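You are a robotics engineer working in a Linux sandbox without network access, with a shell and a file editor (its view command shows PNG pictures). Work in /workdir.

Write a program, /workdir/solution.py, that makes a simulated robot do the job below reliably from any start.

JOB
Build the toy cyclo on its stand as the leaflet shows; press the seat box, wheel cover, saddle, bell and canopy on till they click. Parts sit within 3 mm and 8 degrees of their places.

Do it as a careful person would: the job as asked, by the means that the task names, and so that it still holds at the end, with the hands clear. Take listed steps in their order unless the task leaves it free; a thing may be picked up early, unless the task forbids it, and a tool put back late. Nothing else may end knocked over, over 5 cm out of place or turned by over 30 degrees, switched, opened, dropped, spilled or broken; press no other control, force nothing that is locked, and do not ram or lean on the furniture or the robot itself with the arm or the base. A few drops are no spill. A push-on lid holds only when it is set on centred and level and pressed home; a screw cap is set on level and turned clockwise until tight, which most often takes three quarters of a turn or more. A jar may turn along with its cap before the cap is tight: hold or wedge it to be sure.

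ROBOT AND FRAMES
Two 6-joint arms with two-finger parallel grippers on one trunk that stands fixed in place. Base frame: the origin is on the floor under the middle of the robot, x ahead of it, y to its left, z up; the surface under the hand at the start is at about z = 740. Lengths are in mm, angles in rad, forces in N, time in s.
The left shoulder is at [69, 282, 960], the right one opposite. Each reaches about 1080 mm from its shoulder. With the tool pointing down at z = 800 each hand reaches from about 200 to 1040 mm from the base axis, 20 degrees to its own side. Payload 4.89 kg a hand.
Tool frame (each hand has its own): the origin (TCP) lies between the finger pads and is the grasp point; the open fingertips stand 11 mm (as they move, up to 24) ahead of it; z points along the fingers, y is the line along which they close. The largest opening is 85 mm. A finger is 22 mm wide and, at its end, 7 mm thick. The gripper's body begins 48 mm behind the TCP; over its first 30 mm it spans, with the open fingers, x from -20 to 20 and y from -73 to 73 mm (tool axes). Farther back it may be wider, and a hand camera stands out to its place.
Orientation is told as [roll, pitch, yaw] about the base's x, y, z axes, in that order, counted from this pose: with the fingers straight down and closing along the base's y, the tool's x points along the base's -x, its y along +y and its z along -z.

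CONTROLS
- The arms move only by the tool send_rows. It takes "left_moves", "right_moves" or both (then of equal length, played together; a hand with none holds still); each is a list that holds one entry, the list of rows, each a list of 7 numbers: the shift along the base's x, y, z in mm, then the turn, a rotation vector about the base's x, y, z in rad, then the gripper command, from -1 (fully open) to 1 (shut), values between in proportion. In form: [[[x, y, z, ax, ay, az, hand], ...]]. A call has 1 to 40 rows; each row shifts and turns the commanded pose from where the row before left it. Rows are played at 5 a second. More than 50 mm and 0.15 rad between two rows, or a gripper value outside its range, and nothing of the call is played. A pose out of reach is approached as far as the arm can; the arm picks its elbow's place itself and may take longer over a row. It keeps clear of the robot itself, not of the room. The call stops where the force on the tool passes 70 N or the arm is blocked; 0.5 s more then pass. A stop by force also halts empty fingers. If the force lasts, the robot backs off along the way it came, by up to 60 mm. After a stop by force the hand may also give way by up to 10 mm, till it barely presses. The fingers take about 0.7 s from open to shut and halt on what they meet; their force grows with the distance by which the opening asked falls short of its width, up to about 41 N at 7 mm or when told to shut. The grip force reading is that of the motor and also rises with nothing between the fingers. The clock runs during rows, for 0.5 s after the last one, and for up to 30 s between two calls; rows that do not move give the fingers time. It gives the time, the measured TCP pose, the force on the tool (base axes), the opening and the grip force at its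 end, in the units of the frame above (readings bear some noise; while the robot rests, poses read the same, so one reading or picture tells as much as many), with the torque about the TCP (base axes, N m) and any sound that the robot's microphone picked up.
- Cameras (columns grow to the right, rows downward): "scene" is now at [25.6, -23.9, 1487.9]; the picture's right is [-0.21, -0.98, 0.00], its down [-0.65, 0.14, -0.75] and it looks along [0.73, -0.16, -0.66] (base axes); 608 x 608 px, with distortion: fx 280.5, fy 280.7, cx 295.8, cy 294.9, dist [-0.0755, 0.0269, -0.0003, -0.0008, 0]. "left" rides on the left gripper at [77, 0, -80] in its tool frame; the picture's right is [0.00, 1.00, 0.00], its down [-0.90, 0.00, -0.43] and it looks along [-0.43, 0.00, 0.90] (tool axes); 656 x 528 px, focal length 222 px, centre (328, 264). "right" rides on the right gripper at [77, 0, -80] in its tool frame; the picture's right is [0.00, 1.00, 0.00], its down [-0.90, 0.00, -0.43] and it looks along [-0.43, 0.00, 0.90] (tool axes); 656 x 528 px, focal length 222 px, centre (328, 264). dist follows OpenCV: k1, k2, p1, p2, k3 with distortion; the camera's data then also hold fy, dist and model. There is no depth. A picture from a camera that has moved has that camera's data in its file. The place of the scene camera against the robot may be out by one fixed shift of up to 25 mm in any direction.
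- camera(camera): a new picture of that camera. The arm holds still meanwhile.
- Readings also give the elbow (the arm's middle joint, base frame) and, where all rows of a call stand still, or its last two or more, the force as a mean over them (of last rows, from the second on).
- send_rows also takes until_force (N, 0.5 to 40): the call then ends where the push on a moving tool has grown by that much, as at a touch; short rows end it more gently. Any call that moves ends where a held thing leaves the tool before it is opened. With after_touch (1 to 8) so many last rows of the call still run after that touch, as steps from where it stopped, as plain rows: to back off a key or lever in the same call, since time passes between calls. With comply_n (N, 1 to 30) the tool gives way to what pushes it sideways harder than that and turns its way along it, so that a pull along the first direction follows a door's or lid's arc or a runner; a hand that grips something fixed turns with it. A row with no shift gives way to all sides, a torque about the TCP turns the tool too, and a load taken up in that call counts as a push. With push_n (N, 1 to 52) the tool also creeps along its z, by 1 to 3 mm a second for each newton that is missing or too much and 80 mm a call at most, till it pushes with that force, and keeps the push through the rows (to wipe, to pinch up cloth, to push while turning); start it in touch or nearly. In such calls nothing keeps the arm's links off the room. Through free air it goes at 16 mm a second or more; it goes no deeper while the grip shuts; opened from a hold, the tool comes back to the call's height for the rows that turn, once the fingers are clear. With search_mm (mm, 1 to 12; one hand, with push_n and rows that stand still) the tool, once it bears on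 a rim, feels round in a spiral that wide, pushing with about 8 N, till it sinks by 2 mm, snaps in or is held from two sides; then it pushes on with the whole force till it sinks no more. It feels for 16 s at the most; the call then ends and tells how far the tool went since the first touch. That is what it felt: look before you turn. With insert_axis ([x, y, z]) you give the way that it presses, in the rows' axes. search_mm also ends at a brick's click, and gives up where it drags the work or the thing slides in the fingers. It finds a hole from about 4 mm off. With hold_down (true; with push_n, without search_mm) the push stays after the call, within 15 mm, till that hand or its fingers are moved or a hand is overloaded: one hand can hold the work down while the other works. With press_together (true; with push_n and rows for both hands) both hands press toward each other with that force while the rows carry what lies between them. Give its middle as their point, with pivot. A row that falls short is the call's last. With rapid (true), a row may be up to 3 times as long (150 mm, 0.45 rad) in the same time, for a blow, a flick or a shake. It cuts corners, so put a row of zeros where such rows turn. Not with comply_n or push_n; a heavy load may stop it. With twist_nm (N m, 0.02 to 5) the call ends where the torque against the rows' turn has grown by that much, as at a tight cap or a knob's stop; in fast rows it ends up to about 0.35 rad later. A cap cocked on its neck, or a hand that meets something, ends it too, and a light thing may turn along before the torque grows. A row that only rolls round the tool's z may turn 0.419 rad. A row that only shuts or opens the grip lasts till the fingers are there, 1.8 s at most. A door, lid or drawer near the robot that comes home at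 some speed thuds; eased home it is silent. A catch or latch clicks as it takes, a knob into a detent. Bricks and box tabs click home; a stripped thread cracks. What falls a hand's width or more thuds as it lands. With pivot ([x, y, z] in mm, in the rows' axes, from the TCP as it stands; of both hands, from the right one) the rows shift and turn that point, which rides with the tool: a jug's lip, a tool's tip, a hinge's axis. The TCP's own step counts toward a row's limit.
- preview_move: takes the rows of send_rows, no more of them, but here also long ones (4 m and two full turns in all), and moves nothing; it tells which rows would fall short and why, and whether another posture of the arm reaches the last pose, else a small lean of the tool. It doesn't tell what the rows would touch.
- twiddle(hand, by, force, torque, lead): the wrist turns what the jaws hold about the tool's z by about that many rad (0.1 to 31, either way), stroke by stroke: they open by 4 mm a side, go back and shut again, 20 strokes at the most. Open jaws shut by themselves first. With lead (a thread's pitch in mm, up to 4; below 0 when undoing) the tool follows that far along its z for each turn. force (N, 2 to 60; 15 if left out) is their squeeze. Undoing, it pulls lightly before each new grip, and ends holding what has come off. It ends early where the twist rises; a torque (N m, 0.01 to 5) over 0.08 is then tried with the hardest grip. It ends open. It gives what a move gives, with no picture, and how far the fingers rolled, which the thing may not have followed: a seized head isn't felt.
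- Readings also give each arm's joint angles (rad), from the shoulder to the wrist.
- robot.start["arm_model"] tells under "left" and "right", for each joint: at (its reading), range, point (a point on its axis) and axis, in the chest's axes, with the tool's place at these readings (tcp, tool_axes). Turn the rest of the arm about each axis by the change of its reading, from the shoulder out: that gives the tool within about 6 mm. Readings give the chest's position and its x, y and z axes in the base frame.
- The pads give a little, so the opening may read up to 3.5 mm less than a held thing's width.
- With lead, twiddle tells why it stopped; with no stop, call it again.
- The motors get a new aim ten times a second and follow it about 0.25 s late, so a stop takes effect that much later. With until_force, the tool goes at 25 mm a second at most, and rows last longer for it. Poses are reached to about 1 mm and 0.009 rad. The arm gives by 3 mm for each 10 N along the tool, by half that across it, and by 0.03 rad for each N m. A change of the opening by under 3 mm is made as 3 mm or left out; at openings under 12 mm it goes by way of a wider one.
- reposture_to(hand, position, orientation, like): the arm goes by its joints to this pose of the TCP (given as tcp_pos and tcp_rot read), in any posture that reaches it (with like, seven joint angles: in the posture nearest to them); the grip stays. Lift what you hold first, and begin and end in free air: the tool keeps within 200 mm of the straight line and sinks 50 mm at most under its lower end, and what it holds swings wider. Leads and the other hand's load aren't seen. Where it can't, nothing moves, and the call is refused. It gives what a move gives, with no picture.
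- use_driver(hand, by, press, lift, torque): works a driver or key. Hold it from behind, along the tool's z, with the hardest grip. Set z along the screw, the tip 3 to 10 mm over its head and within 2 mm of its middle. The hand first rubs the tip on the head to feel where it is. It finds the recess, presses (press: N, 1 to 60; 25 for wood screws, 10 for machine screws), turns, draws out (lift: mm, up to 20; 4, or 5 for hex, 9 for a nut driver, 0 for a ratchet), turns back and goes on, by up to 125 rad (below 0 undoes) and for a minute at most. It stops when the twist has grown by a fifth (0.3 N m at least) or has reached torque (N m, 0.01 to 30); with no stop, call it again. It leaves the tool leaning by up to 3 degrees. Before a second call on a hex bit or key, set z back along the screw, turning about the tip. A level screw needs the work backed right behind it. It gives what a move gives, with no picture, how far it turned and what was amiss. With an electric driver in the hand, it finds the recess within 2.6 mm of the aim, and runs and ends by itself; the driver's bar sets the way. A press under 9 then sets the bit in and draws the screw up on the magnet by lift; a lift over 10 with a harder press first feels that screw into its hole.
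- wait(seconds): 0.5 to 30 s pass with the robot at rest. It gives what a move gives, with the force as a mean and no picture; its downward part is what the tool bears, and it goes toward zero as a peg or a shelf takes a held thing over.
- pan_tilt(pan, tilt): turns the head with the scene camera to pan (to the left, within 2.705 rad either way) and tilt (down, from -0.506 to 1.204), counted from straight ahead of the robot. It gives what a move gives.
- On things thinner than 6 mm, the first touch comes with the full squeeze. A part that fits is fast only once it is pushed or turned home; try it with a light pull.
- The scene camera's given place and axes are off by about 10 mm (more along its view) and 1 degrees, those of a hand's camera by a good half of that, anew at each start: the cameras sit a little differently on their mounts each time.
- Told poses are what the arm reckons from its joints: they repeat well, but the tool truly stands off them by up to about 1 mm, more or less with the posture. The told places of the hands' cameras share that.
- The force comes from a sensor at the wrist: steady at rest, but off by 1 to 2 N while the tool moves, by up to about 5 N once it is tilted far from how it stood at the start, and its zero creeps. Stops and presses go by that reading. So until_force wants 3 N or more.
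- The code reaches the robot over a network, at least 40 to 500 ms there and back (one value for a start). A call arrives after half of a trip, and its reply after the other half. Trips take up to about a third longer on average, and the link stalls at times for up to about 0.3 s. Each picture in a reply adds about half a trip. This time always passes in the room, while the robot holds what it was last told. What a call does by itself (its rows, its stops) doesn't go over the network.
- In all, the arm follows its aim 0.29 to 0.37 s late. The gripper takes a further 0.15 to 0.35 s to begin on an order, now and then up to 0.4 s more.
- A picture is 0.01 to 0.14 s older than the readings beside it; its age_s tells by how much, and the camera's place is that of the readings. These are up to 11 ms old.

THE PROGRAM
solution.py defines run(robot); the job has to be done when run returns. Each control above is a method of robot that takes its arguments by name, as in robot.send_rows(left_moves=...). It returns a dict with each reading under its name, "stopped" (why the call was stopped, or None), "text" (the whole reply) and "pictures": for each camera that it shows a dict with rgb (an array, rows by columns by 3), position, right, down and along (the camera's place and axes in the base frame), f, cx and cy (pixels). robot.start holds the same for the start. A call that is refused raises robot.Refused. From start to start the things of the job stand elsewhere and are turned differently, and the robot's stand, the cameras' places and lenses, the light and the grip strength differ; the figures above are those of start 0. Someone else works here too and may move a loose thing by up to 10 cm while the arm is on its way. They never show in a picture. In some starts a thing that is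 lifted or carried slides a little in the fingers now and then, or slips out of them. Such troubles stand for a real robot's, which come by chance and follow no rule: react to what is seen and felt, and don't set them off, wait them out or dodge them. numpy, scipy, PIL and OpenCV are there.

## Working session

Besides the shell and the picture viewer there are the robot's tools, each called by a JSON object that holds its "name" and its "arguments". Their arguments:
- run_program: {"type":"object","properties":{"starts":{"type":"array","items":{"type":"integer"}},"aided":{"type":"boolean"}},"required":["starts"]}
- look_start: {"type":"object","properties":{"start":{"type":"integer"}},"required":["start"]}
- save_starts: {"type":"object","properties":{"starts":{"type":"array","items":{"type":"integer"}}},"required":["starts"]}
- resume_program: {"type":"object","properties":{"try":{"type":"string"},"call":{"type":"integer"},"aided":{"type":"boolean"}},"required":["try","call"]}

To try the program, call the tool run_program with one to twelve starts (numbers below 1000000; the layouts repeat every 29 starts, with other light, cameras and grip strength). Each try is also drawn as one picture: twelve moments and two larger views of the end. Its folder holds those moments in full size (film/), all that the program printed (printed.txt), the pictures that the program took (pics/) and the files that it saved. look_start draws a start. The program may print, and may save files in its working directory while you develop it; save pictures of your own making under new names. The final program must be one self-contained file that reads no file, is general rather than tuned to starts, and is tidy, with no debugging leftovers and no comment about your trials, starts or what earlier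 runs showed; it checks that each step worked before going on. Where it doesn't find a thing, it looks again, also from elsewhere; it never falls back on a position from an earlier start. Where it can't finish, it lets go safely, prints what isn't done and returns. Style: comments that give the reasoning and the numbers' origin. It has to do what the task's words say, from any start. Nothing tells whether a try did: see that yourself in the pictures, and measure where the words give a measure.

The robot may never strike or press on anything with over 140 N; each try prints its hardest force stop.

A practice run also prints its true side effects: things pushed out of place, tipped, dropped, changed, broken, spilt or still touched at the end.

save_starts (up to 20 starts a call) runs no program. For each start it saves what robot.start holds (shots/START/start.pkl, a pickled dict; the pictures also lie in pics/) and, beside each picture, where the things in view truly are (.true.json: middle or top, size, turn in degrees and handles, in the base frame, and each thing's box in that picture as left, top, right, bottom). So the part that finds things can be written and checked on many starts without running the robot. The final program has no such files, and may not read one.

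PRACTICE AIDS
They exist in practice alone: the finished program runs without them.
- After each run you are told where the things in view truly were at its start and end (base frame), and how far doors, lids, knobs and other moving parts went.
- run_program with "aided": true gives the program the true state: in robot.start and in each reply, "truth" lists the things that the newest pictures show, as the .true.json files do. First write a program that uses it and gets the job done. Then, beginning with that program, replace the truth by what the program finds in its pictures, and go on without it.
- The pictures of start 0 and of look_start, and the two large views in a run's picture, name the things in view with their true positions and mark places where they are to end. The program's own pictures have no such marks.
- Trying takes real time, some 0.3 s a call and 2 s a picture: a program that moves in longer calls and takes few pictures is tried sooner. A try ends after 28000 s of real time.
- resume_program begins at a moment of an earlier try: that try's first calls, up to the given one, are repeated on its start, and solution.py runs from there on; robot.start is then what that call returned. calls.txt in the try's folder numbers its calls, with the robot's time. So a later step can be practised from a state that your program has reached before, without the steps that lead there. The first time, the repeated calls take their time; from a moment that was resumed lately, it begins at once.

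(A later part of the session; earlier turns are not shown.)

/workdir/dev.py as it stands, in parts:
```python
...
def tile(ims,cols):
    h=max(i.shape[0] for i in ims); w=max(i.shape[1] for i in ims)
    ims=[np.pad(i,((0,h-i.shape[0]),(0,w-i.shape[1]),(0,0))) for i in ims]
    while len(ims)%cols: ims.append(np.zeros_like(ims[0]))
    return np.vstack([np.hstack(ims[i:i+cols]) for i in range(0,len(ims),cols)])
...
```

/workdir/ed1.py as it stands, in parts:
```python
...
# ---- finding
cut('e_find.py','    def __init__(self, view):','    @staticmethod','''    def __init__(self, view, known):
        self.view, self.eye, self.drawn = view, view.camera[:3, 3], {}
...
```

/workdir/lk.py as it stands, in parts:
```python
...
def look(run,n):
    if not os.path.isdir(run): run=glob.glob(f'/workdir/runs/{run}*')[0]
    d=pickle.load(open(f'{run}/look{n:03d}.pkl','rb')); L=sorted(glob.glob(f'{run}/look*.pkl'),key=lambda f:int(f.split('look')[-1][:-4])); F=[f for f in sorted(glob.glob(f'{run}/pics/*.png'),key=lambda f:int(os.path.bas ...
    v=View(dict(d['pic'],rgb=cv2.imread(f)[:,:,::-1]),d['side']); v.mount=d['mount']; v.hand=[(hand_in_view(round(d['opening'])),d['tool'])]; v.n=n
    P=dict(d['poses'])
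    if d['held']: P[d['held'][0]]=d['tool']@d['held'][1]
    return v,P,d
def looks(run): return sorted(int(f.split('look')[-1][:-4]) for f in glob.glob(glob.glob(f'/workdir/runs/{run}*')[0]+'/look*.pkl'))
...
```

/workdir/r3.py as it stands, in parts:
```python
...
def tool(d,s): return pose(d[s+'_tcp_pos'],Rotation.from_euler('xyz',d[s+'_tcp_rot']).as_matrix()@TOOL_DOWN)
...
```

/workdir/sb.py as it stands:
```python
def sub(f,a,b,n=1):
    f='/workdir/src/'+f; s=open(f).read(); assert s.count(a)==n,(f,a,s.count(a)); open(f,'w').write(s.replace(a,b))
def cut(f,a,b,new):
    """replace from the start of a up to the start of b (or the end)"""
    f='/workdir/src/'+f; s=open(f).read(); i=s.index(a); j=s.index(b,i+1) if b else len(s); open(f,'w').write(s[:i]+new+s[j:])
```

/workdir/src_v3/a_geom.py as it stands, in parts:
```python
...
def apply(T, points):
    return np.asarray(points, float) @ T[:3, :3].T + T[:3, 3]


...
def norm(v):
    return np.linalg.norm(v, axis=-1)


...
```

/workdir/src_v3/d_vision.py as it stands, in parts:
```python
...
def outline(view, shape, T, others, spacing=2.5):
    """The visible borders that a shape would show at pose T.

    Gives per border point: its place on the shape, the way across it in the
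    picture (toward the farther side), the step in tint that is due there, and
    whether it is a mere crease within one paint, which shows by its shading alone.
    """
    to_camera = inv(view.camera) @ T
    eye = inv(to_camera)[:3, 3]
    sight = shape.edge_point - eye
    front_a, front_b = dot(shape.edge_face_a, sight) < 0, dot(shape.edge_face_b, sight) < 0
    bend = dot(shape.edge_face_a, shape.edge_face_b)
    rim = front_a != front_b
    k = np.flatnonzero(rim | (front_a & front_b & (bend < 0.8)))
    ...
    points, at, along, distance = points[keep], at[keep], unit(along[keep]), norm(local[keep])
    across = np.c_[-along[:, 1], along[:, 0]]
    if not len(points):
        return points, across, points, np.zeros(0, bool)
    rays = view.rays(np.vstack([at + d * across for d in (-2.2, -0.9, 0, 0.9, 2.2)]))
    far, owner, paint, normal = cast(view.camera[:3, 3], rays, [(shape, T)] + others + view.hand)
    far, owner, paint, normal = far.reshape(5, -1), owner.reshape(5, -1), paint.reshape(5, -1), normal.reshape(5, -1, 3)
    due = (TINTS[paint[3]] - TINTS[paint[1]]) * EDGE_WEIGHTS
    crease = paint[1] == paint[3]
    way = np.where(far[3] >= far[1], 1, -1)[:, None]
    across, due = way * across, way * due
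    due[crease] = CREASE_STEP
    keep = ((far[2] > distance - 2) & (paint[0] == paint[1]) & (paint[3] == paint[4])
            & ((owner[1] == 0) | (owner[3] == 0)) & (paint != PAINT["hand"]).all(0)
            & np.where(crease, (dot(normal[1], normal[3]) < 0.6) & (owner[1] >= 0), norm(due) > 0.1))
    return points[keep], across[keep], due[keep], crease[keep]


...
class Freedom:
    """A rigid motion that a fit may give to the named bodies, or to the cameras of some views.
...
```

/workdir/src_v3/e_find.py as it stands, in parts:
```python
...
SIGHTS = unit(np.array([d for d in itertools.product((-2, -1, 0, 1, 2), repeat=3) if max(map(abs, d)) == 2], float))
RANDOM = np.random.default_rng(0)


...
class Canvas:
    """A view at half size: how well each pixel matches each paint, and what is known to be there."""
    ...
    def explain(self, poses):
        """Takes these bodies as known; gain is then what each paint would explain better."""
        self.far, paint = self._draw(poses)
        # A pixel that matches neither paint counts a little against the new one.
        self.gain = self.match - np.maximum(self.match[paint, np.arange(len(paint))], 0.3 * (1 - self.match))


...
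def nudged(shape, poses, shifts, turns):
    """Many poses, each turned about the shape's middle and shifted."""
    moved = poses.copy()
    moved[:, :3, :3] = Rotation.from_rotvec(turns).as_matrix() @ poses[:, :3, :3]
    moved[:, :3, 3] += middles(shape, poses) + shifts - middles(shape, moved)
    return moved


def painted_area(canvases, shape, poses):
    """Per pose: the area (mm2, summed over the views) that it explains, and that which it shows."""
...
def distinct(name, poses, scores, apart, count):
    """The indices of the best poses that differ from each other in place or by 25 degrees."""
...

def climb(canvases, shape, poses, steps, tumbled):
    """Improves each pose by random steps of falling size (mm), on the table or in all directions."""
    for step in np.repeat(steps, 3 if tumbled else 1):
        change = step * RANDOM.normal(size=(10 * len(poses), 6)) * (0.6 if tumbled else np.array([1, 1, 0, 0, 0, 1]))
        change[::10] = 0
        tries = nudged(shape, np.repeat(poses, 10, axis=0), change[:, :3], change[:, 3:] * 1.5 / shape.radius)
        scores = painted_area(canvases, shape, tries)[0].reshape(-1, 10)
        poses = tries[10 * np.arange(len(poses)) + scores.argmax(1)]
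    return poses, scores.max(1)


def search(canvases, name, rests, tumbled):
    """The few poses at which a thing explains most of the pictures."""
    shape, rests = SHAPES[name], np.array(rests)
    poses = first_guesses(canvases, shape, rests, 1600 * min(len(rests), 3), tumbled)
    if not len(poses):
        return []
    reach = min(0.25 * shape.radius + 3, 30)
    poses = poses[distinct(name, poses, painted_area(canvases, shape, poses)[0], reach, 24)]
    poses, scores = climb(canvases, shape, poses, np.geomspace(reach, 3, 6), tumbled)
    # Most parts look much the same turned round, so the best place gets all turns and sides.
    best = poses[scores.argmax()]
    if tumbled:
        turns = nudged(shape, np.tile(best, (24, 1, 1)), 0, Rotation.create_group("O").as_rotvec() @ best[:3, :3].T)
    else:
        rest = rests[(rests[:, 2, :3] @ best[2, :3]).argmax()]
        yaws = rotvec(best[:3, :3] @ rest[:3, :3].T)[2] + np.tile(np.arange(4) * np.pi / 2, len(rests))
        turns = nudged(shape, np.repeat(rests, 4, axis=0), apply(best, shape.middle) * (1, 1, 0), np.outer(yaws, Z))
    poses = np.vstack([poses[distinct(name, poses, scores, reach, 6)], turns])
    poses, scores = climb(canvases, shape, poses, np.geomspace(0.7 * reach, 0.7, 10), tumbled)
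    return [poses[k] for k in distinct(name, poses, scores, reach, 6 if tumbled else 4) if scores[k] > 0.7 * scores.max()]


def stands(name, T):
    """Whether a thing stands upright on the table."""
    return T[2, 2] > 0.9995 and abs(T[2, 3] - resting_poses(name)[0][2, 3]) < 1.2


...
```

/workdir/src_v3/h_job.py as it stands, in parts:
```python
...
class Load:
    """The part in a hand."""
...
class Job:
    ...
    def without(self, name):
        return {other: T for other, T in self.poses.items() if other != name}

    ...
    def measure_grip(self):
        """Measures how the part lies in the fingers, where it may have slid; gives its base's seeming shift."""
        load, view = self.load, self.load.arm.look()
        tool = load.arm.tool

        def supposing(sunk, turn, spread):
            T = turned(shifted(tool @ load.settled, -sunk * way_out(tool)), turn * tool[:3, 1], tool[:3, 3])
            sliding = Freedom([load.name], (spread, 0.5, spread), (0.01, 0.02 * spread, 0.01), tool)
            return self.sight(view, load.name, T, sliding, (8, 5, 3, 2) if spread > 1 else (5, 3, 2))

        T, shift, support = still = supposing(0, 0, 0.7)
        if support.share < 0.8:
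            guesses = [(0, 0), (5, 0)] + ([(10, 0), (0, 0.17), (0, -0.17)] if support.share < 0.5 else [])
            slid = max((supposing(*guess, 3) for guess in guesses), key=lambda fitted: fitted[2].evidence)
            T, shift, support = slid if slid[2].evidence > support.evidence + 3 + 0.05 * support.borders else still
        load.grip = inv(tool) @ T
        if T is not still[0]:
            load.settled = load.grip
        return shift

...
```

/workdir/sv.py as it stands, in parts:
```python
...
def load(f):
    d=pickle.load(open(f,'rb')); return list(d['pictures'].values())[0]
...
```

```bash
cd /workdir && cat > ed2.py <<'E'
from sb import *
sub('e_find.py','''RANDOM = np.random.default_rng(0)
''','''ON_TABLE, ANY_WAY = np.eye(6)[[0, 1, 5]], 0.6 * np.eye(6)  # the ways in which a thing can move: shift, turn
RANDOM = np.random.default_rng(0)
''')
sub('e_find.py','''def climb(canvases, shape, poses, steps, tumbled):
    """Improves each pose by random steps of falling size (mm), on the table or in all directions."""
    for step in np.repeat(steps, 3 if tumbled else 1):
        change = step * RANDOM.normal(size=(10 * len(poses), 6)) * (0.6 if tumbled else np.array([1, 1, 0, 0, 0, 1]))
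''','''def climb(canvases, shape, poses, steps, ways):
    """Improves each pose by random steps of falling size (mm)."""
    for step in np.repeat(steps, len(ways) - 3 or 1):
        change = step * RANDOM.normal(size=(10 * len(poses), len(ways))) @ ways
''')
sub('e_find.py','''    shape, rests = SHAPES[name], np.array(rests)
    poses = first''','''    shape, rests, ways = SHAPES[name], np.array(rests), ANY_WAY if tumbled else ON_TABLE
    poses = first''')
sub('e_find.py','np.geomspace(reach, 3, 6), tumbled)','np.geomspace(reach, 3, 6), ways)')
sub('e_find.py','np.geomspace(0.7 * reach, 0.7, 10), tumbled)','np.geomspace(0.7 * reach, 0.7, 10), ways)')
sub('e_find.py','''def stands(name, T):''','''def search_between_pads(canvas, name, T, tool):
    """The few poses at which a part that may have slid from T in the fingers explains most of a picture."""
    shape, (x, y, z) = SHAPES[name], tool[:3, :3].T
    turns = RANDOM.normal(0, 0.15, (800, 1)) * y
    shifts = RANDOM.uniform((-14, -6), (14, 26), (800, 2)) @ (x, z)  # farther, it would have left the pads
    poses = nudged(shape, np.tile(T, (800, 1, 1)), shifts + np.cross(turns, apply(T, shape.middle) - tool[:3, 3]), turns)
    poses = poses[distinct(name, poses, painted_area([canvas], shape, poses)[0], 5, 8)]
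    ways = np.array([np.r_[x, 0, 0, 0], np.r_[z, 0, 0, 0], np.r_[0, 0, 0, 0.5 * y]])
    poses, scores = climb([canvas], shape, poses, np.geomspace(2.5, 0.5, 6), ways)
    return poses[distinct(name, poses, scores, 4, 3)]


def stands(name, T):''')
cut('h_job.py','''        def supposing(sunk''','''        load.grip = inv(tool) @ T''','''        def supposing(T, spread):
            sliding = Freedom([load.name], (spread, 0.5, spread), (0.01, 0.02 * spread, 0.01), tool)
            return self.sight(view, load.name, T, sliding, (8, 5, 3, 2) if spread > 1 else (5, 3, 2))

        T, shift, support = still = supposing(tool @ load.settled, 0.7)
        if support.share < 0.8:
            canvas = Canvas(view, self.without(load.name))
            canvas.explain(self.without(load.name))
            guesses = [tool @ load.settled, *search_between_pads(canvas, load.name, tool @ load.settled, tool)]
            slid = max((supposing(guess, 3) for guess in guesses), key=lambda fitted: fitted[2].evidence)
            T, shift, support = slid if slid[2].evidence > support.evidence + 3 + 0.05 * support.borders else still
''')
sub('d_vision.py','''    crease = paint[1] == paint[3]
''','''    crease = norm(due) < 0.1
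''')
sub('d_vision.py','''            & np.where(crease, (dot(normal[1], normal[3]) < 0.6) & (owner[1] >= 0), norm(due) > 0.1))''','''            & ~(crease & (dot(normal[1], normal[3]) > 0.6)))''')
sub('d_vision.py','whether it is a mere crease within one paint, which shows by its shading alone.','whether it is a mere crease between like paints, which shows by its shading alone.')
E
python3 ed2.py; cat > t15.py <<'E'
# offline measure_grip against truth
from lk import *
import dev, types
def fake(run,n):
    v,P,d=look(run,n); j=Job.__new__(Job); j.poses=dict(d['poses']); j.placed=d['built']; name,grip=d['held']
    arm=types.SimpleNamespace(tool=d['tool'],look=lambda:v); l=Load.__new__(Load); l.name,l.arm,l.grip,l.settled=name,arm,grip,grip; j.load=l
    return j,v,d
if __name__=='__main__':
  for run in sys.argv[1:]:
    last=None
    for n in looks(run):
        d=pickle.load(open(glob.glob(f'runs/{run}*')[0]+f'/look{n:03d}.pkl','rb'))
        if not d['held']: last=None; continue
        name=d['held'][0]
        if os.environ.get('P',name)!=name: continue
        if last is None: last=d['held'][1]
        j,v,d=fake(run,n); j.load.grip=j.load.settled=last
        fits=[]; s0=j.sight
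        def sight(*a): r=s0(*a); fits.append(r); return r
        j.sight=sight; t=time.time(); j.measure_grip(); m=SHAPES[name].middle
        tr=np.array(d['truth'][{'frame':'cyclo frame'}.get(name,name)]['centre']); R=d['tool'][:3,:3]
        e0=(apply(d['tool']@last,m)-tr)@R; e=(apply(j.load.pose,m)-tr)@R
        print(f"{run[-2:]} {n:3d} {name:16s} prior err {e0.round(1)!s:20s} err {e.round(1)!s:20s} {'SLID' if j.load.settled is not last else '    '} {'!!' if norm(e)>1.9 else '  '}",' '.join(f"{f[2].share:.2f}/{f[2].evidence:.0f}" for f in fits),f"of {fits[0][2].borders:.0f} {time.time()-t:.1f}s")
E
python3 t15.py 015_start32 015_start36 > o1.txt & python3 t15.py 015_start40 015_start51 > o2.txt; wait; cat o1.txt o2.txt
```

```text
32  39 frame            prior err [-0.3 -0.3  0. ]     err [-0.3 -0.6  0.1]             0.89/243 of 384 0.1s
32  42 frame            prior err [-0.2  0.4 -0.5]     err [-0.2  0.  -0.2]             0.89/242 of 385 0.1s
32  79 front wheel pair prior err [ 0.4  0.7 -3.5]     err [-0.3  1.  -0.4]     SLID    0.51/42 0.65/68 0.65/66 0.65/68 of 326 1.3s
32  82 front wheel pair prior err [ 0.8  0.8 -3.8]     err [ 0.2  1.4 -0.4]     SLID    0.49/25 0.63/62 0.64/65 0.63/64 0.65/69 of 315 1.5s
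32  98 pedal crank      prior err [ 0.1 -0.1 -0.1]     err [ 0.  -0.2 -0.3]             0.58/30 0.59/32 0.58/30 0.63/35 0.47/6 of 119 1.7s
32 101 pedal crank      prior err [-0.1 -0.   0.5]     err [ 0.1 -0.4  0.5]             0.59/29 0.59/29 0.58/28 0.56/25 0.53/20 of 99 1.4s
32 119 single wheel     prior err [-0.5 -0.7 -0.5]     err [-0.2 -0.7 -0.2]             0.77/18 0.78/18 0.23/-7 0.26/-7 0.39/-0 of 48 1.1s
32 122 single wheel     prior err [-0.5  0.2 -0.3]     err [ 0.2 -0.3  0.1]             0.46/3 0.47/4 0.39/-0 0.45/3 0.32/-3 of 62 1.0s
32 141 seat box         prior err [-0.2 -0.4  0.2]     err [ 0.2 -0.1  0.4]             0.64/38 0.63/41 0.64/41 0.29/-24 0.63/40 of 127 1.3s
32 144 seat box         prior err [ 0.4  0.2 -0. ]     err [0.7 0.6 0.2]                0.69/50 0.69/52 0.69/53 0.68/52 0.67/51 of 123 1.4s
32 168 wheel cover      prior err [0.1 0.4 0.4]        err [-0.1  0.5  0.5]             0.83/69 of 134 0.1s
32 171 wheel cover      prior err [-0.2  0.1  0.4]     err [-0.2  0.5  0.5]             0.82/68 of 136 0.1s
32 176 wheel cover      prior err [-0.4  0.3  0.1]     err [-0.5  0.4  0.3]             0.83/69 of 137 0.1s
32 208 footrest         prior err [ 0.2 -0.1 -0.2]     err [ 0.2  0.1 -0.4]             0.91/37 of 79 0.2s
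32 211 footrest         prior err [ 0.7 -0.4 -0.5]     err [ 0.4 -0.1 -0.6]             0.97/39 of 78 0.2s
32 229 saddle           prior err [ 0.1 -0.3 -2.3]     err [ 1.   0.3 -1.8]          !! 0.85/35 of 77 0.3s
32 244 saddle           prior err [0.3 0.3 0.3]        err [-0.3  0.7 -0.4]     SLID    0.75/25 0.74/38 0.19/3 0.17/2 0.63/32 of 51 2.0s
32 247 saddle           prior err [ 0.6 -0.2  0.4]     err [ 0.2  0.1 -0.2]             0.86/29 of 60 0.3s
32 273 seat pad         prior err [-0.  -0.3  0.2]     err [ 0.1 -0.   0. ]             0.95/16 of 44 0.2s
32 276 seat pad         prior err [ 0.1 -0.5 -0.4]     err [ 0.2 -0.3 -0.2]             0.90/12 of 43 0.2s
32 294 handlebar        prior err [ 0.2 -0.3  0.3]     err [-0.1  0.2  0.1]             0.75/46 0.75/47 0.32/-11 0.38/1 0.57/21 of 130 2.1s
32 297 handlebar        prior err [0.6 0.1 0.3]        err [0.6 0.4 0.3]                0.77/49 0.76/48 0.30/-7 0.59/25 0.36/-5 of 132 1.9s
32 314 bell             prior err [-8. -0. -5.]        err [-1.7 -0.7  4.6]     SLID !! 0.15/-7 0.16/-8 0.25/-5 0.45/2 0.51/4 of 27 2.3s
32 317 bell             prior err [-8.2 -0.3 -4.8]     err [-0.5  0.4  1.6]     SLID    0.13/-8 0.14/-8 0.56/5 0.70/10 0.78/12 of 31 2.2s
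32 319 bell             prior err [-8.2  0.3 -5.5]     err [-1.9 -0.7  3.7]     SLID !! 0.29/-2 0.19/-6 0.38/-1 0.27/-5 0.46/2 of 20 2.0s
36  39 frame            prior err [-0.3 -0.2  0.1]     err [-0.2 -0.2 -0.1]             0.61/146 0.63/150 0.12/-176 0.13/-170 0.13/-161 of 460 1.2s
36  42 frame            prior err [-0.5 -0.   0.1]     err [-0.3  0.2 -0. ]             0.65/174 0.65/173 0.16/-158 0.15/-151 0.16/-174 of 476 1.0s
36  59 front wheel pair prior err [-0.4  0.   0.3]     err [-0.3 -0.1 -0.1]             0.64/73 0.64/73 0.64/72 of 351 0.8s
36  62 front wheel pair prior err [-0.9  0.1  0.9]     err [-0.8 -0.2  0.6]             0.62/67 0.62/66 0.62/64 0.62/64 0.62/64 of 347 1.1s
36  79 pedal crank      prior err [-0.2  0.5  0.1]     err [-0.4  0.2  0. ]             0.56/27 0.55/27 0.56/26 0.44/10 0.55/26 of 126 1.7s
36  82 pedal crank      prior err [ 0.3  0.4 -0.3]     err [-0.3  0.3 -0.4]             0.51/18 0.49/19 0.51/20 0.49/19 0.49/18 of 109 1.5s
36 100 single wheel     prior err [ 0.4  0.3 -0.8]     err [ 0.2  0.1 -0.7]             0.51/9 0.52/10 0.40/0 0.34/-7 0.20/-20 of 79 1.2s
36 103 single wheel     prior err [-0.   0.1 -0.4]     err [ 0.4 -0.3 -0.4]             0.48/5 0.49/5 0.48/5 0.37/-1 0.44/2 of 56 1.2s
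36 121 seat box         prior err [ 0.6 -0.8  0.2]     err [ 0.2 -0.5  0.9]     SLID    0.50/23 0.49/34 0.42/-27 0.11/-67 0.48/31 of 134 2.2s
36 124 seat box         prior err [ 0.6 -0.9 -0.1]     err [ 0.7 -0.5  0.1]             0.42/25 0.42/30 0.38/25 0.34/20 0.35/20 of 128 2.1s
36 148 wheel cover      prior err [0.6 0.5 0.4]        err [0.8 0.9 0.3]                0.56/22 0.58/24 0.42/-0 0.14/-34 0.60/26 of 136 1.8s
36 151 wheel cover      prior err [1.5 0.4 0.2]        err [1.1 0.9 0.2]                0.59/35 0.61/37 0.63/39 0.62/38 0.62/38 of 136 1.7s
36 183 footrest         prior err [-0.2  0.6  0.2]     err [-0.6  0.6  0.3]             0.87/25 of 75 0.2s
36 186 footrest         prior err [-0.3  0.3 -0.3]     err [-0.5  0.3 -0.3]             0.93/35 of 80 0.2s
36 204 saddle           prior err [-1.  -0.3 -0.5]     err [-0.8 -0.3 -0.2]             0.66/40 0.65/44 0.54/24 0.45/25 0.63/39 of 119 1.2s
36 223 saddle           prior err [ 0.7  1.5 -0.4]     err [ 0.3  1.9 -0.8]          !! 0.68/15 0.70/16 0.46/-3 0.59/5 0.66/13 of 86 2.6s
36 240 saddle           prior err [-0.1 -0.4  0.1]     err [-0.3 -0.2 -0.5]             0.65/27 0.66/32 0.16/-2 0.17/2 0.29/7 of 66 2.5s
36 243 saddle           prior err [-0.2 -0.  -0.1]     err [-0.6  0.  -0.9]     SLID    0.65/22 0.64/31 0.13/-8 0.28/6 0.56/27 of 71 2.2s
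36 269 seat pad         prior err [ 0.1 -0.2 -0.4]     err [ 0.5 -0.3 -0.3]             0.84/-0 of 10 0.2s
36 272 seat pad         prior err [ 0.9 -0.2 -0.4]     err [ 1.  -0.4 -0.3]             0.87/-6 of 8 0.2s
36 289 handlebar        prior err [ 1.1 -0.4  0.3]     err [0.9 0.  0.1]                0.54/16 0.55/16 0.20/-27 0.52/12 0.35/-14 of 142 1.7s
36 292 handlebar        prior err [ 1.  -0.1 -0.5]     err [ 1.   0.5 -0.7]             0.52/14 0.53/15 0.20/-33 0.24/-29 0.47/8 of 149 2.1s
36 307 bell             prior err [ 1.5 -0.2 -0.6]     err [ 1.4 -0.  -1.2]             0.82/13 of 32 0.3s
36 310 bell             prior err [ 1.6 -0.5 -0.5]     err [ 1.3  0.2 -0.8]             0.65/8 0.68/9 0.60/7 0.41/0 0.60/6 of 33 2.0s
36 333 backrest         prior err [  0.5  -0.7 -16.1]  err [-1.3 -0.3  1.3]     SLID    0.21/-58 0.26/-58 0.37/-6 0.63/38 0.35/-10 of 152 2.2s
36 336 backrest         prior err [ -0.1  -0.  -16. ]  err [ 0.2 -0.1 -1. ]     SLID    0.18/-66 0.20/-60 0.56/20 0.64/37 0.63/43 of 179 2.0s
36 338 backrest         prior err [  0.6  -0.1 -22.9]  err [-2.1 -0.1  0.8]     SLID !! 0.17/-46 0.20/-43 0.60/31 0.52/-3 0.28/-29 of 151 1.8s
36 340 backrest         prior err [  0.3  -0.4 -22.9]  err [-0.6 -0.1  0.1]     SLID    0.14/-76 0.20/-43 0.58/33 0.69/51 0.67/48 of 178 1.7s
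36 345 backrest         prior err [  0.5  -0.9 -23.3]  err [-0.1 -0.6 -0.9]     SLID    0.18/-54 0.15/-46 0.68/45 0.67/46 0.68/46 of 151 1.7s
40  41 frame            prior err [ 0.9  0.3 -0.4]     err [ 0.6  0.2 -0. ]             0.87/237 of 418 0.1s
40  44 frame            prior err [ 0.8 -0.4  0.1]     err [ 0.8 -0.5  0.3]             0.86/238 of 418 0.1s
40  62 front wheel pair prior err [-1.5 -0.9  1. ]     err [-1.1 -0.4  0.6]             0.74/99 0.74/99 0.74/101 0.52/44 of 335 1.5s
40  65 front wheel pair prior err [-1.2 -0.9  0.6]     err [-1.3 -0.6  0.4]             0.73/92 0.73/93 0.72/91 0.55/32 of 325 1.3s
40  81 pedal crank      prior err [-0.7  0.6 -0.5]     err [-0.4  0.8 -0.3]             0.62/23 0.62/24 0.63/25 0.63/24 0.59/19 of 117 2.0s
40  84 pedal crank      prior err [-0.3  0.5 -0.1]     err [0.1 0.8 0.1]                0.62/26 0.60/26 0.60/25 0.62/23 0.56/24 of 102 1.3s
40 102 single wheel     prior err [-0.6 -0.9  0.1]     err [-0.3 -0.7 -0.1]             0.73/23 0.74/23 0.38/-1 0.39/-1 0.46/3 of 69 1.2s
40 105 single wheel     prior err [-0.3 -0.5 -0.3]     err [ 0.3 -0.2 -0.1]             0.41/1 0.40/-0 0.08/-17 0.27/-6 0.28/-6 of 58 1.2s
40 123 seat box         prior err [ 0.  -0.1  0.7]     err [-0.1  0.   0.6]             0.83/62 of 128 0.2s
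40 126 seat box         prior err [-0.1 -0.3  0.5]     err [-0.3 -0.4  0.3]             0.77/55 0.77/56 0.77/54 0.76/55 0.77/55 of 134 2.1s
40 150 wheel cover      prior err [-0.5  0.1 -0. ]     err [-0.6  0.4 -0.1]             0.76/57 0.77/57 0.76/56 0.16/-36 0.55/24 of 135 1.6s
40 153 wheel cover      prior err [-0.1  0.3  0.1]     err [-0.5  0.6 -0. ]             0.84/75 of 139 0.2s
40 186 footrest         prior err [-0.1 -0.7  0.2]     err [-0.5 -0.4  0.1]             0.88/25 of 70 0.2s
40 189 footrest         prior err [-0.6 -0.6 -0.5]     err [-0.7 -0.6 -0.6]             0.71/26 0.73/23 0.12/-23 0.16/-35 0.03/8 of 71 1.4s
40 207 saddle           prior err [0.5 0.3 0.3]        err [0.7 0.1 0.2]                0.84/58 of 117 0.2s
40 226 saddle           prior err [ 0.6 -0.3  0.5]     err [ 0.5 -0.2  0.7]             0.80/75 0.79/75 0.78/74 0.75/71 0.67/59 of 175 1.9s
40 241 saddle           prior err [ 0.6 -0.4 -0.3]     err [ 0.3  0.  -0.7]             0.84/47 of 60 0.2s
40 244 saddle           prior err [ 0.6  0.6 -0.1]     err [ 0.4  1.1 -0.2]             0.87/49 of 69 0.3s
40 268 seat pad         prior err [0.6 0.2 0.1]        err [0.3 0.1 0.4]                0.70/9 0.85/11 0.08/-14 0.48/7 of 13 1.5s
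40 271 seat pad         prior err [ 0.4  0.1 -0.5]     err [ 0.3 -0.1 -0.5]             0.94/13 of 9 0.2s
40 288 handlebar        prior err [ 0.8 -0.3 -0.5]     err [ 0.5 -0.3 -0.6]             0.68/43 0.67/43 0.35/-10 0.67/42 0.64/38 of 148 2.1s
40 291 handlebar        prior err [ 0.5  0.3 -0.2]     err [-0.3  0.2 -0.7]             0.69/45 0.69/45 0.36/-5 0.30/-20 0.67/42 of 148 2.2s
40 306 bell             prior err [ 0.9 -0.1  0.6]     err [ 0.5  0.  -0.5]             0.71/10 0.75/11 0.49/3 0.52/4 0.71/10 of 32 2.2s
40 309 bell             prior err [ 0.9 -0.3 -0.2]     err [ 0.6  0.2 -0.9]             0.74/13 0.80/15 0.77/14 0.62/9 0.20/-6 of 38 2.6s
40 334 backrest         prior err [-0.1 -0.3 -0.1]     err [-0.2 -0.3 -0.3]             0.91/81 of 80 0.3s
40 337 backrest         prior err [ 0.3  0.2 -0.2]     err [-0.3  0.7 -0.9]             0.89/73 of 76 0.3s
40 354 canopy           prior err [-0.6 -0.1  0.8]     err [-0.8 -0.1  0.4]             0.90/247 of 548 0.4s
40 357 canopy           prior err [-0.7 -0.4  0.4]     err [-0.7 -0.2  0. ]             0.89/242 of 547 0.3s
40 375 canopy           prior err [0.6 0.2 0. ]        err [ 0.5  0.4 -0.1]             0.91/239 of 485 0.3s
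51  46 frame            prior err [-0.2 -0.   0.3]     err [-0.1  0.8  0.3]             0.72/188 0.72/188 0.05/-245 0.02/-231 0.07/-204 of 396 1.2s
51  49 frame            prior err [-0.4 -0.3 -0.1]     err [-0.2  0.7 -0.3]             0.71/186 0.71/186 0.04/-218 0.34/-31 0.34/-31 of 397 0.9s
51  66 front wheel pair prior err [ 2.  -0.7 -7.1]     err [ 0.3 -0.5 -0. ]     SLID    0.42/-9 0.72/96 0.73/102 0.72/95 0.28/-48 of 363 1.3s
51  69 front wheel pair prior err [ 1.8 -0.  -7.1]     err [-0.3 -0.   0.2]     SLID    0.43/-5 0.70/83 0.71/86 0.71/87 0.21/-57 of 351 1.4s
51  85 pedal crank      prior err [-0.9  0.4 -0.2]     err [-0.8  0.3 -0. ]     SLID    0.55/20 0.59/32 0.58/31 0.57/26 0.46/12 of 126 1.5s
51  88 pedal crank      prior err [-0.7  0.5  0.1]     err [-0.6  0.4  0.6]             0.54/27 0.51/26 0.54/27 0.45/15 0.54/28 of 115 1.3s
51 105 single wheel     prior err [-1.4  0.  -2.5]     err [ 0.4 -0.3 -0.3]     SLID    0.43/2 0.76/23 0.74/21 0.69/19 0.45/3 of 65 1.0s
51 108 single wheel     prior err [-1.4  0.3 -2.5]     err [-4.7  0.7  4.3]     SLID !! 0.24/-9 0.36/-2 0.22/-7 0.18/-9 0.40/-0 of 56 1.1s
51 143 seat box         prior err [ 0.1 -0.2 -2.6]     err [ 0.3 -0.3 -0.1]             0.69/56 0.66/57 0.62/52 0.60/48 0.62/52 of 126 2.1s
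51 146 seat box         prior err [-0.2 -0.  -2.4]     err [-0.8  0.1 -0.1]             0.74/67 0.67/63 0.64/58 0.62/56 0.61/54 of 126 1.8s
51 170 wheel cover      prior err [-0.3  0.1 -6.9]     err [-0.2 -0.   1.2]     SLID    0.22/-24 0.73/50 0.74/52 0.74/53 0.72/50 of 137 1.3s
51 173 wheel cover      prior err [-0.3  0.4 -6.2]     err [-0.5  0.3  2.3]     SLID !! 0.24/-21 0.74/57 0.75/57 0.74/57 0.72/54 of 137 1.1s
51 207 footrest         prior err [-0.6  0.2 -0.2]     err [-0.5  0.2 -0.1]             0.88/42 of 80 0.2s
51 210 footrest         prior err [-0.7 -0.2 -0.1]     err [-0.5 -0.3  0.4]             0.97/51 of 81 0.2s
51 227 saddle           prior err [ 0.4 -0.4  0. ]     err [ 0.4 -0.1  0.4]             0.72/61 0.72/62 0.61/41 0.70/55 0.73/60 of 132 1.4s
51 245 saddle           prior err [ 0.1 -0.3 -0.5]     err [-0.5  0.2 -0.6]             0.75/36 0.76/38 0.47/19 0.67/38 0.74/40 of 99 1.7s
51 261 saddle           prior err [-0.4  0.2 -0.1]     err [-0.3 -0.1 -0. ]             0.79/12 0.80/16 0.18/-23 0.27/-17 0.70/8 of 54 2.0s
51 264 saddle           prior err [-0.2 -0.1 -0.3]     err [-0.2 -0.4 -0.3]             0.82/16 of 56 0.2s
51 266 saddle           prior err [-0.8 -0.6  0. ]     err [-0.8 -0.9 -0.4]     SLID    0.80/16 0.78/22 0.63/12 0.74/17 0.27/-12 of 59 1.9s
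51 289 seat pad         prior err [-0.5 -0.  -0.2]     err [-0.8 -0.3 -0.3]             0.90/10 of 45 0.2s
51 292 seat pad         prior err [-0.1  0.1  0.1]     err [-0.8 -0.1 -0.2]             0.91/11 of 45 0.2s
51 308 handlebar        prior err [-0.7  0.1 -5.2]     err [-2.4  0.4  1.5]     SLID !! 0.48/16 0.78/48 0.80/52 0.79/53 0.44/-1 of 132 1.8s
51 311 handlebar        prior err [-1.1  0.1 -5.3]     err [-0.5  0.1 -0.7]     SLID    0.50/18 0.75/47 0.62/26 0.74/44 0.40/-2 of 137 2.0s
51 327 bell             prior err [-0.1  0.3  0.8]     err [-0.3  0.  -0.2]             0.90/16 of 32 0.2s
51 330 bell             prior err [-0.8  0.2 -0.3]     err [-0.5  0.2 -0.4]             0.81/13 of 33 0.3s
51 352 backrest         prior err [-0.5  0.1  0.2]     err [-0.3  0.3  0.1]             0.73/57 0.73/58 0.45/9 0.70/52 0.72/55 of 121 2.0s
51 355 backrest         prior err [-0.4 -0.1 -0.2]     err [-0.1  0.2  0.1]             0.69/49 0.69/50 0.69/46 0.59/28 0.69/48 of 127 2.1s
51 372 canopy           prior err [0.3 0.1 0.5]        err [0.3 0.4 0.5]                0.93/250 of 463 0.1s
51 396 canopy           prior err [-0.2  0.1 -0.5]     err [0.  0.5 0. ]                0.87/275 of 603 0.5s
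51 399 canopy           prior err [-0.4 -0.5 -0.3]     err [-0.1 -0.2  0.1]             0.87/276 of 603 0.3s
```

```bash
cd /workdir && cat > solution.py <<'E'
import numpy as np
def run(robot):
    def show(d,full=False):
        print(d.get('heard'), d['stopped'], d['right_tcp_pos'], d['right_contact_force'], d['right_grip_width'], d['time_s'], [ (t['centre'],t['tilt']) for t in d.get('truth',[]) if t['name'] in ('bell','handlebar')])
        if full: print('   KEYS',{k:v for k,v in d.items() if not any(w in k for w in ('left_','joint','chest','truth','text','pictures','head','elbow','tcp'))}); print('   TEXT',d['text'][:300].split('time_s')[0], '...', d['text'][-400:].split('head pan')[-1])
        return d
    def go(v,n=1,full=False,**o): return show(robot.send_rows(right_moves=[[[v[0]/n,v[1]/n,v[2]/n,0,0,0,1]]*n],**o),full)
    d=show(robot.start)
    for e in ((-2.5,2),(1.5,-3.5)):
        print('error',e)
        d=go(np.array((615.8+e[0],27.5+e[1],926))-d['right_tcp_pos'],3)
        d=go((0,0,-18),12,until_force=4)
        d=go((0,0,0),4,True,push_n=5,search_mm=5)
        d=go((0,0,0),4,True,push_n=5,search_mm=3)
        if d.get('heard'): break
        d=go((0,0,15),3)
E
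```

```text
(no output)
```

{"name": "resume_program", "arguments": {"try": "015_start32", "call": 313, "aided": true}}

```text
start 32: the program ran to its end; ended at 769 s after 10 calls; force stops 0; side effects: cyc bell is still touched; picture: runs/019_start32/film.png
truly, at the start (base frame, mm): cyclo frame middle [488.0, 177.0, 753.0], turned -84.0 degrees; front wheel pair middle [765.0, 374.0, 786.0], turned -90.0 degrees; pedal crank middle [575.0, 376.0, 786.0], turned -90.0 degrees; single wheel middle [660.0, 376.0, 786.0], turned -90.0 degrees; footrest middle [892.0, -225.0, 760.0], turned -55.0 degrees; handlebar middle [667.0, -397.0, 784.0], turned -72.0 degrees; seat pad middle [913.0, -357.0, 748.0], turned 124.0 degrees; backrest middle [708.0, -313.0, 784.0], turned 136.0 degrees; seat box middle [738.0, -226.0, 759.0], turned 99.0 degrees; wheel cover middle [780.0, 40.0, 761.0], turned 30.0 degrees; saddle middle [570.0, -272.0, 753.0], turned -19.0 degrees; bell middle [828.0, -289.0, 748.0], turned 46.0 degrees; canopy middle [463.0, -45.0, 749.0], turned -35.0 degrees
truly, at the end (base frame, mm): cyclo frame middle [620.0, 5.0, 797.0], turned -90.0 degrees; front wheel pair middle [619.0, 82.0, 795.0], turned 90.0 degrees; pedal crank middle [619.0, -23.0, 795.0], turned -90.0 degrees; single wheel middle [619.0, -112.0, 795.0], turned 90.0 degrees; footrest middle [619.0, 143.0, 820.0], turned -90.0 degrees; handlebar middle [619.0, 20.0, 844.0], turned 90.0 degrees; seat pad middle [620.0, 88.0, 837.0], turned 0.0 degrees; backrest middle [708.0, -313.0, 784.0], turned 136.0 degrees; seat box middle [620.0, 80.0, 819.0], turned -90.0 degrees; wheel cover middle [619.0, -113.0, 821.0], turned -90.0 degrees; saddle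 middle [620.0, -21.0, 834.0], turned -91.0 degrees; bell middle [619.0, 18.0, 910.0], turned -41.0 degrees; canopy middle [463.0, -45.0, 749.0], turned -35.0 degrees; leaflet middle [1008.0, 45.0, 873.0], turned -89.0 degrees
 is now the measured one', 'time_s': 711.0, 'right_contact_force': [1.6, 0.2, 1.4], 'right_mean force': [1.12, 0.05, 3.75], 'right_ft_torque': [-0.01, 0.24, -0.01], 'right_grip_width': 17.7, 'right_finger_force': 32.9, 'the right tool went since the first touch': [0.6, 0.7, -5.4], 'stopped in row 4 (right hand)': 'it sank and bears again, or is held from two sides; the commanded pose is now the measured one'}
   TEXT  ... , tilt: [-0.021, 0.859]
stopped in row 4 (right hand): it sank and bears again, or is held from two sides; the commanded pose is now the measured one
None None [617.4, 30.0, 912.4] [0.3, 0.3, 4.7] 17.7 728.4 [([620.0, 21.0, 845.0], 2), ([621.0, 22.0, 889.0], 4)]
   KEYS {'stopped': None, 'time_s': 728.4, 'right_contact_force': [0.3, 0.3, 4.7], 'right_mean force': [0.82, 0.04, 4.95], 'right_ft_torque': [-0.02, 0.15, 0.0], 'right_grip_width': 17.7, 'right_finger_force': 32.7, 'the right tool went since the first touch': [2.4, -0.1, -0.1]}
   TEXT  ... , tilt: [-0.021, 0.859]
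None None [617.5, 29.9, 924.6] [1.1, 0.3, -0.8] 17.7 729.8 [([621.0, 21.0, 845.0], 2), ([622.0, 22.0, 902.0], 4)]
error (1.5, -3.5)
None None [617.5, 24.3, 926.0] [0.4, -0.5, -0.1] 17.7 731.2 [([621.0, 21.0, 845.0], 2), ([622.0, 17.0, 903.0], 4)]
None stopped in row 7 (right hand): the force on the tool changed by as much as was asked; the commanded pose now lies on the row's line, as far along as the tool got [617.4, 23.8, 920.4] [0.3, 0.3, 1.2] 17.7 733.4 [([621.0, 21.0, 845.0], 2), ([622.0, 16.0, 898.0], 4)]
None None [613.2, 26.2, 920.2] [1.6, -0.5, 5.4] 17.7 750.8 [([619.0, 22.0, 845.0], 3), ([618.0, 19.0, 898.0], 4)]
   KEYS {'stopped': None, 'time_s': 750.8, 'right_contact_force': [1.6, -0.5, 5.4], 'right_mean force': [0.55, 0.04, 5.05], 'right_ft_torque': [0.03, 0.09, 0.0], 'right_grip_width': 17.7, 'right_finger_force': 33.0, 'the right tool went since the first touch': [-4.2, 2.3, 0.0]}
   TEXT  ... , tilt: [-0.021, 0.859]
None None [615.4, 25.5, 920.1] [0.3, -0.7, 4.4] 17.7 767.8 [([620.0, 21.0, 845.0], 2), ([619.0, 18.0, 897.0], 4)]
   KEYS {'stopped': None, 'time_s': 767.8, 'right_contact_force': [0.3, -0.7, 4.4], 'right_mean force': [1.13, -0.21, 5.0], 'right_ft_torque': [0.08, 0.07, -0.01], 'right_grip_width': 17.7, 'right_finger_force': 33.8, 'the right tool went since the first touch': [2.0, -0.7, -0.1]}
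   TEXT  ... , tilt: [-0.021, 0.859]
None None [615.3, 25.5, 933.0] [0.9, 0.6, -0.4] 17.7 769.2 [([619.0, 20.0, 844.0], 0), ([619.0, 18.0, 910.0], 4)]
```

```bash
cd /workdir && cat runs/019_start32/printed.txt
```

```text
None None [620.0, 21.1, 928.0] [1.1, 0.7, 0.3] 17.7 703.5 [([619.0, 20.0, 844.0], 0), ([624.0, 14.0, 905.0], 2)]
error (-2.5, 2)
None None [613.7, 29.7, 925.5] [0.9, -0.1, 0.5] 17.7 704.9 [([619.0, 20.0, 844.0], 0), ([618.0, 22.0, 902.0], 2)]
None stopped in row 8 (right hand): the force on the tool changed by as much as was asked; the commanded pose now lies on the row's line, as far along as the tool got [613.6, 29.5, 918.6] [0.6, 0.6, 0.0] 17.7 707.2 [([619.0, 20.0, 845.0], 1), ([617.0, 22.0, 896.0], 2)]
None stopped in row 4 (right hand): it sank and bears again, or is held from two sides; the commanded pose is now the measured one [614.8, 30.0, 912.4] [1.6, 0.2, 1.4] 17.7 711.0 [([619.0, 21.0, 845.0], 1), ([619.0, 23.0, 890.0], 4)]
   KEYS {'stopped': 'stopped in row 4 (right hand): it sank and bears again, or is held from two sides; the commanded pose is now the measured one', 'time_s': 711.0, 'right_contact_force': [1.6, 0.2, 1.4], 'right_mean force': [1.12, 0.05, 3.75], 'right_ft_torque': [-0.01, 0.24, -0.01], 'right_grip_width': 17.7, 'right_finger_force': 32.9, 'the right tool went since the first touch': [0.6, 0.7, -5.4], 'stopped in row 4 (right hand)': 'it sank and bears again, or is held from two sides; the commanded pose is now the measured one'}
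   TEXT  ... , tilt: [-0.021, 0.859]
stopped in row 4 (right hand): it sank and bears again, or is held from two sides; the commanded pose is now the measured one
None None [617.4, 30.0, 912.4] [0.3, 0.3, 4.7] 17.7 728.4 [([620.0, 21.0, 845.0], 2), ([621.0, 22.0, 889.0], 4)]
   KEYS {'stopped': None, 'time_s': 728.4, 'right_contact_force': [0.3, 0.3, 4.7], 'right_mean force': [0.82, 0.04, 4.95], 'right_ft_torque': [-0.02, 0.15, 0.0], 'right_grip_width': 17.7, 'right_finger_force': 32.7, 'the right tool went since the first touch': [2.4, -0.1, -0.1]}
   TEXT  ... , tilt: [-0.021, 0.859]
None None [617.5, 29.9, 924.6] [1.1, 0.3, -0.8] 17.7 729.8 [([621.0, 21.0, 845.0], 2), ([622.0, 22.0, 902.0], 4)]
error (1.5, -3.5)
None None [617.5, 24.3, 926.0] [0.4, -0.5, -0.1] 17.7 731.2 [([621.0, 21.0, 845.0], 2), ([622.0, 17.0, 903.0], 4)]
None stopped in row 7 (right hand): the force on the tool changed by as much as was asked; the commanded pose now lies on the row's line, as far along as the tool got [617.4, 23.8, 920.4] [0.3, 0.3, 1.2] 17.7 733.4 [([621.0, 21.0, 845.0], 2), ([622.0, 16.0, 898.0], 4)]
None None [613.2, 26.2, 920.2] [1.6, -0.5, 5.4] 17.7 750.8 [([619.0, 22.0, 845.0], 3), ([618.0, 19.0, 898.0], 4)]
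   KEYS {'stopped': None, 'time_s': 750.8, 'right_contact_force': [1.6, -0.5, 5.4], 'right_mean force': [0.55, 0.04, 5.05], 'right_ft_torque': [0.03, 0.09, 0.0], 'right_grip_width': 17.7, 'right_finger_force': 33.0, 'the right tool went since the first touch': [-4.2, 2.3, 0.0]}
   TEXT  ... , tilt: [-0.021, 0.859]
None None [615.4, 25.5, 920.1] [0.3, -0.7, 4.4] 17.7 767.8 [([620.0, 21.0, 845.0], 2), ([619.0, 18.0, 897.0], 4)]
   KEYS {'stopped': None, 'time_s': 767.8, 'right_contact_force': [0.3, -0.7, 4.4], 'right_mean force': [1.13, -0.21, 5.0], 'right_ft_torque': [0.08, 0.07, -0.01], 'right_grip_width': 17.7, 'right_finger_force': 33.8, 'the right tool went since the first touch': [2.0, -0.7, -0.1]}
   TEXT  ... , tilt: [-0.021, 0.859]
None None [615.3, 25.5, 933.0] [0.9, 0.6, -0.4] 17.7 769.2 [([619.0, 20.0, 844.0], 0), ([619.0, 18.0, 910.0], 4)]
```

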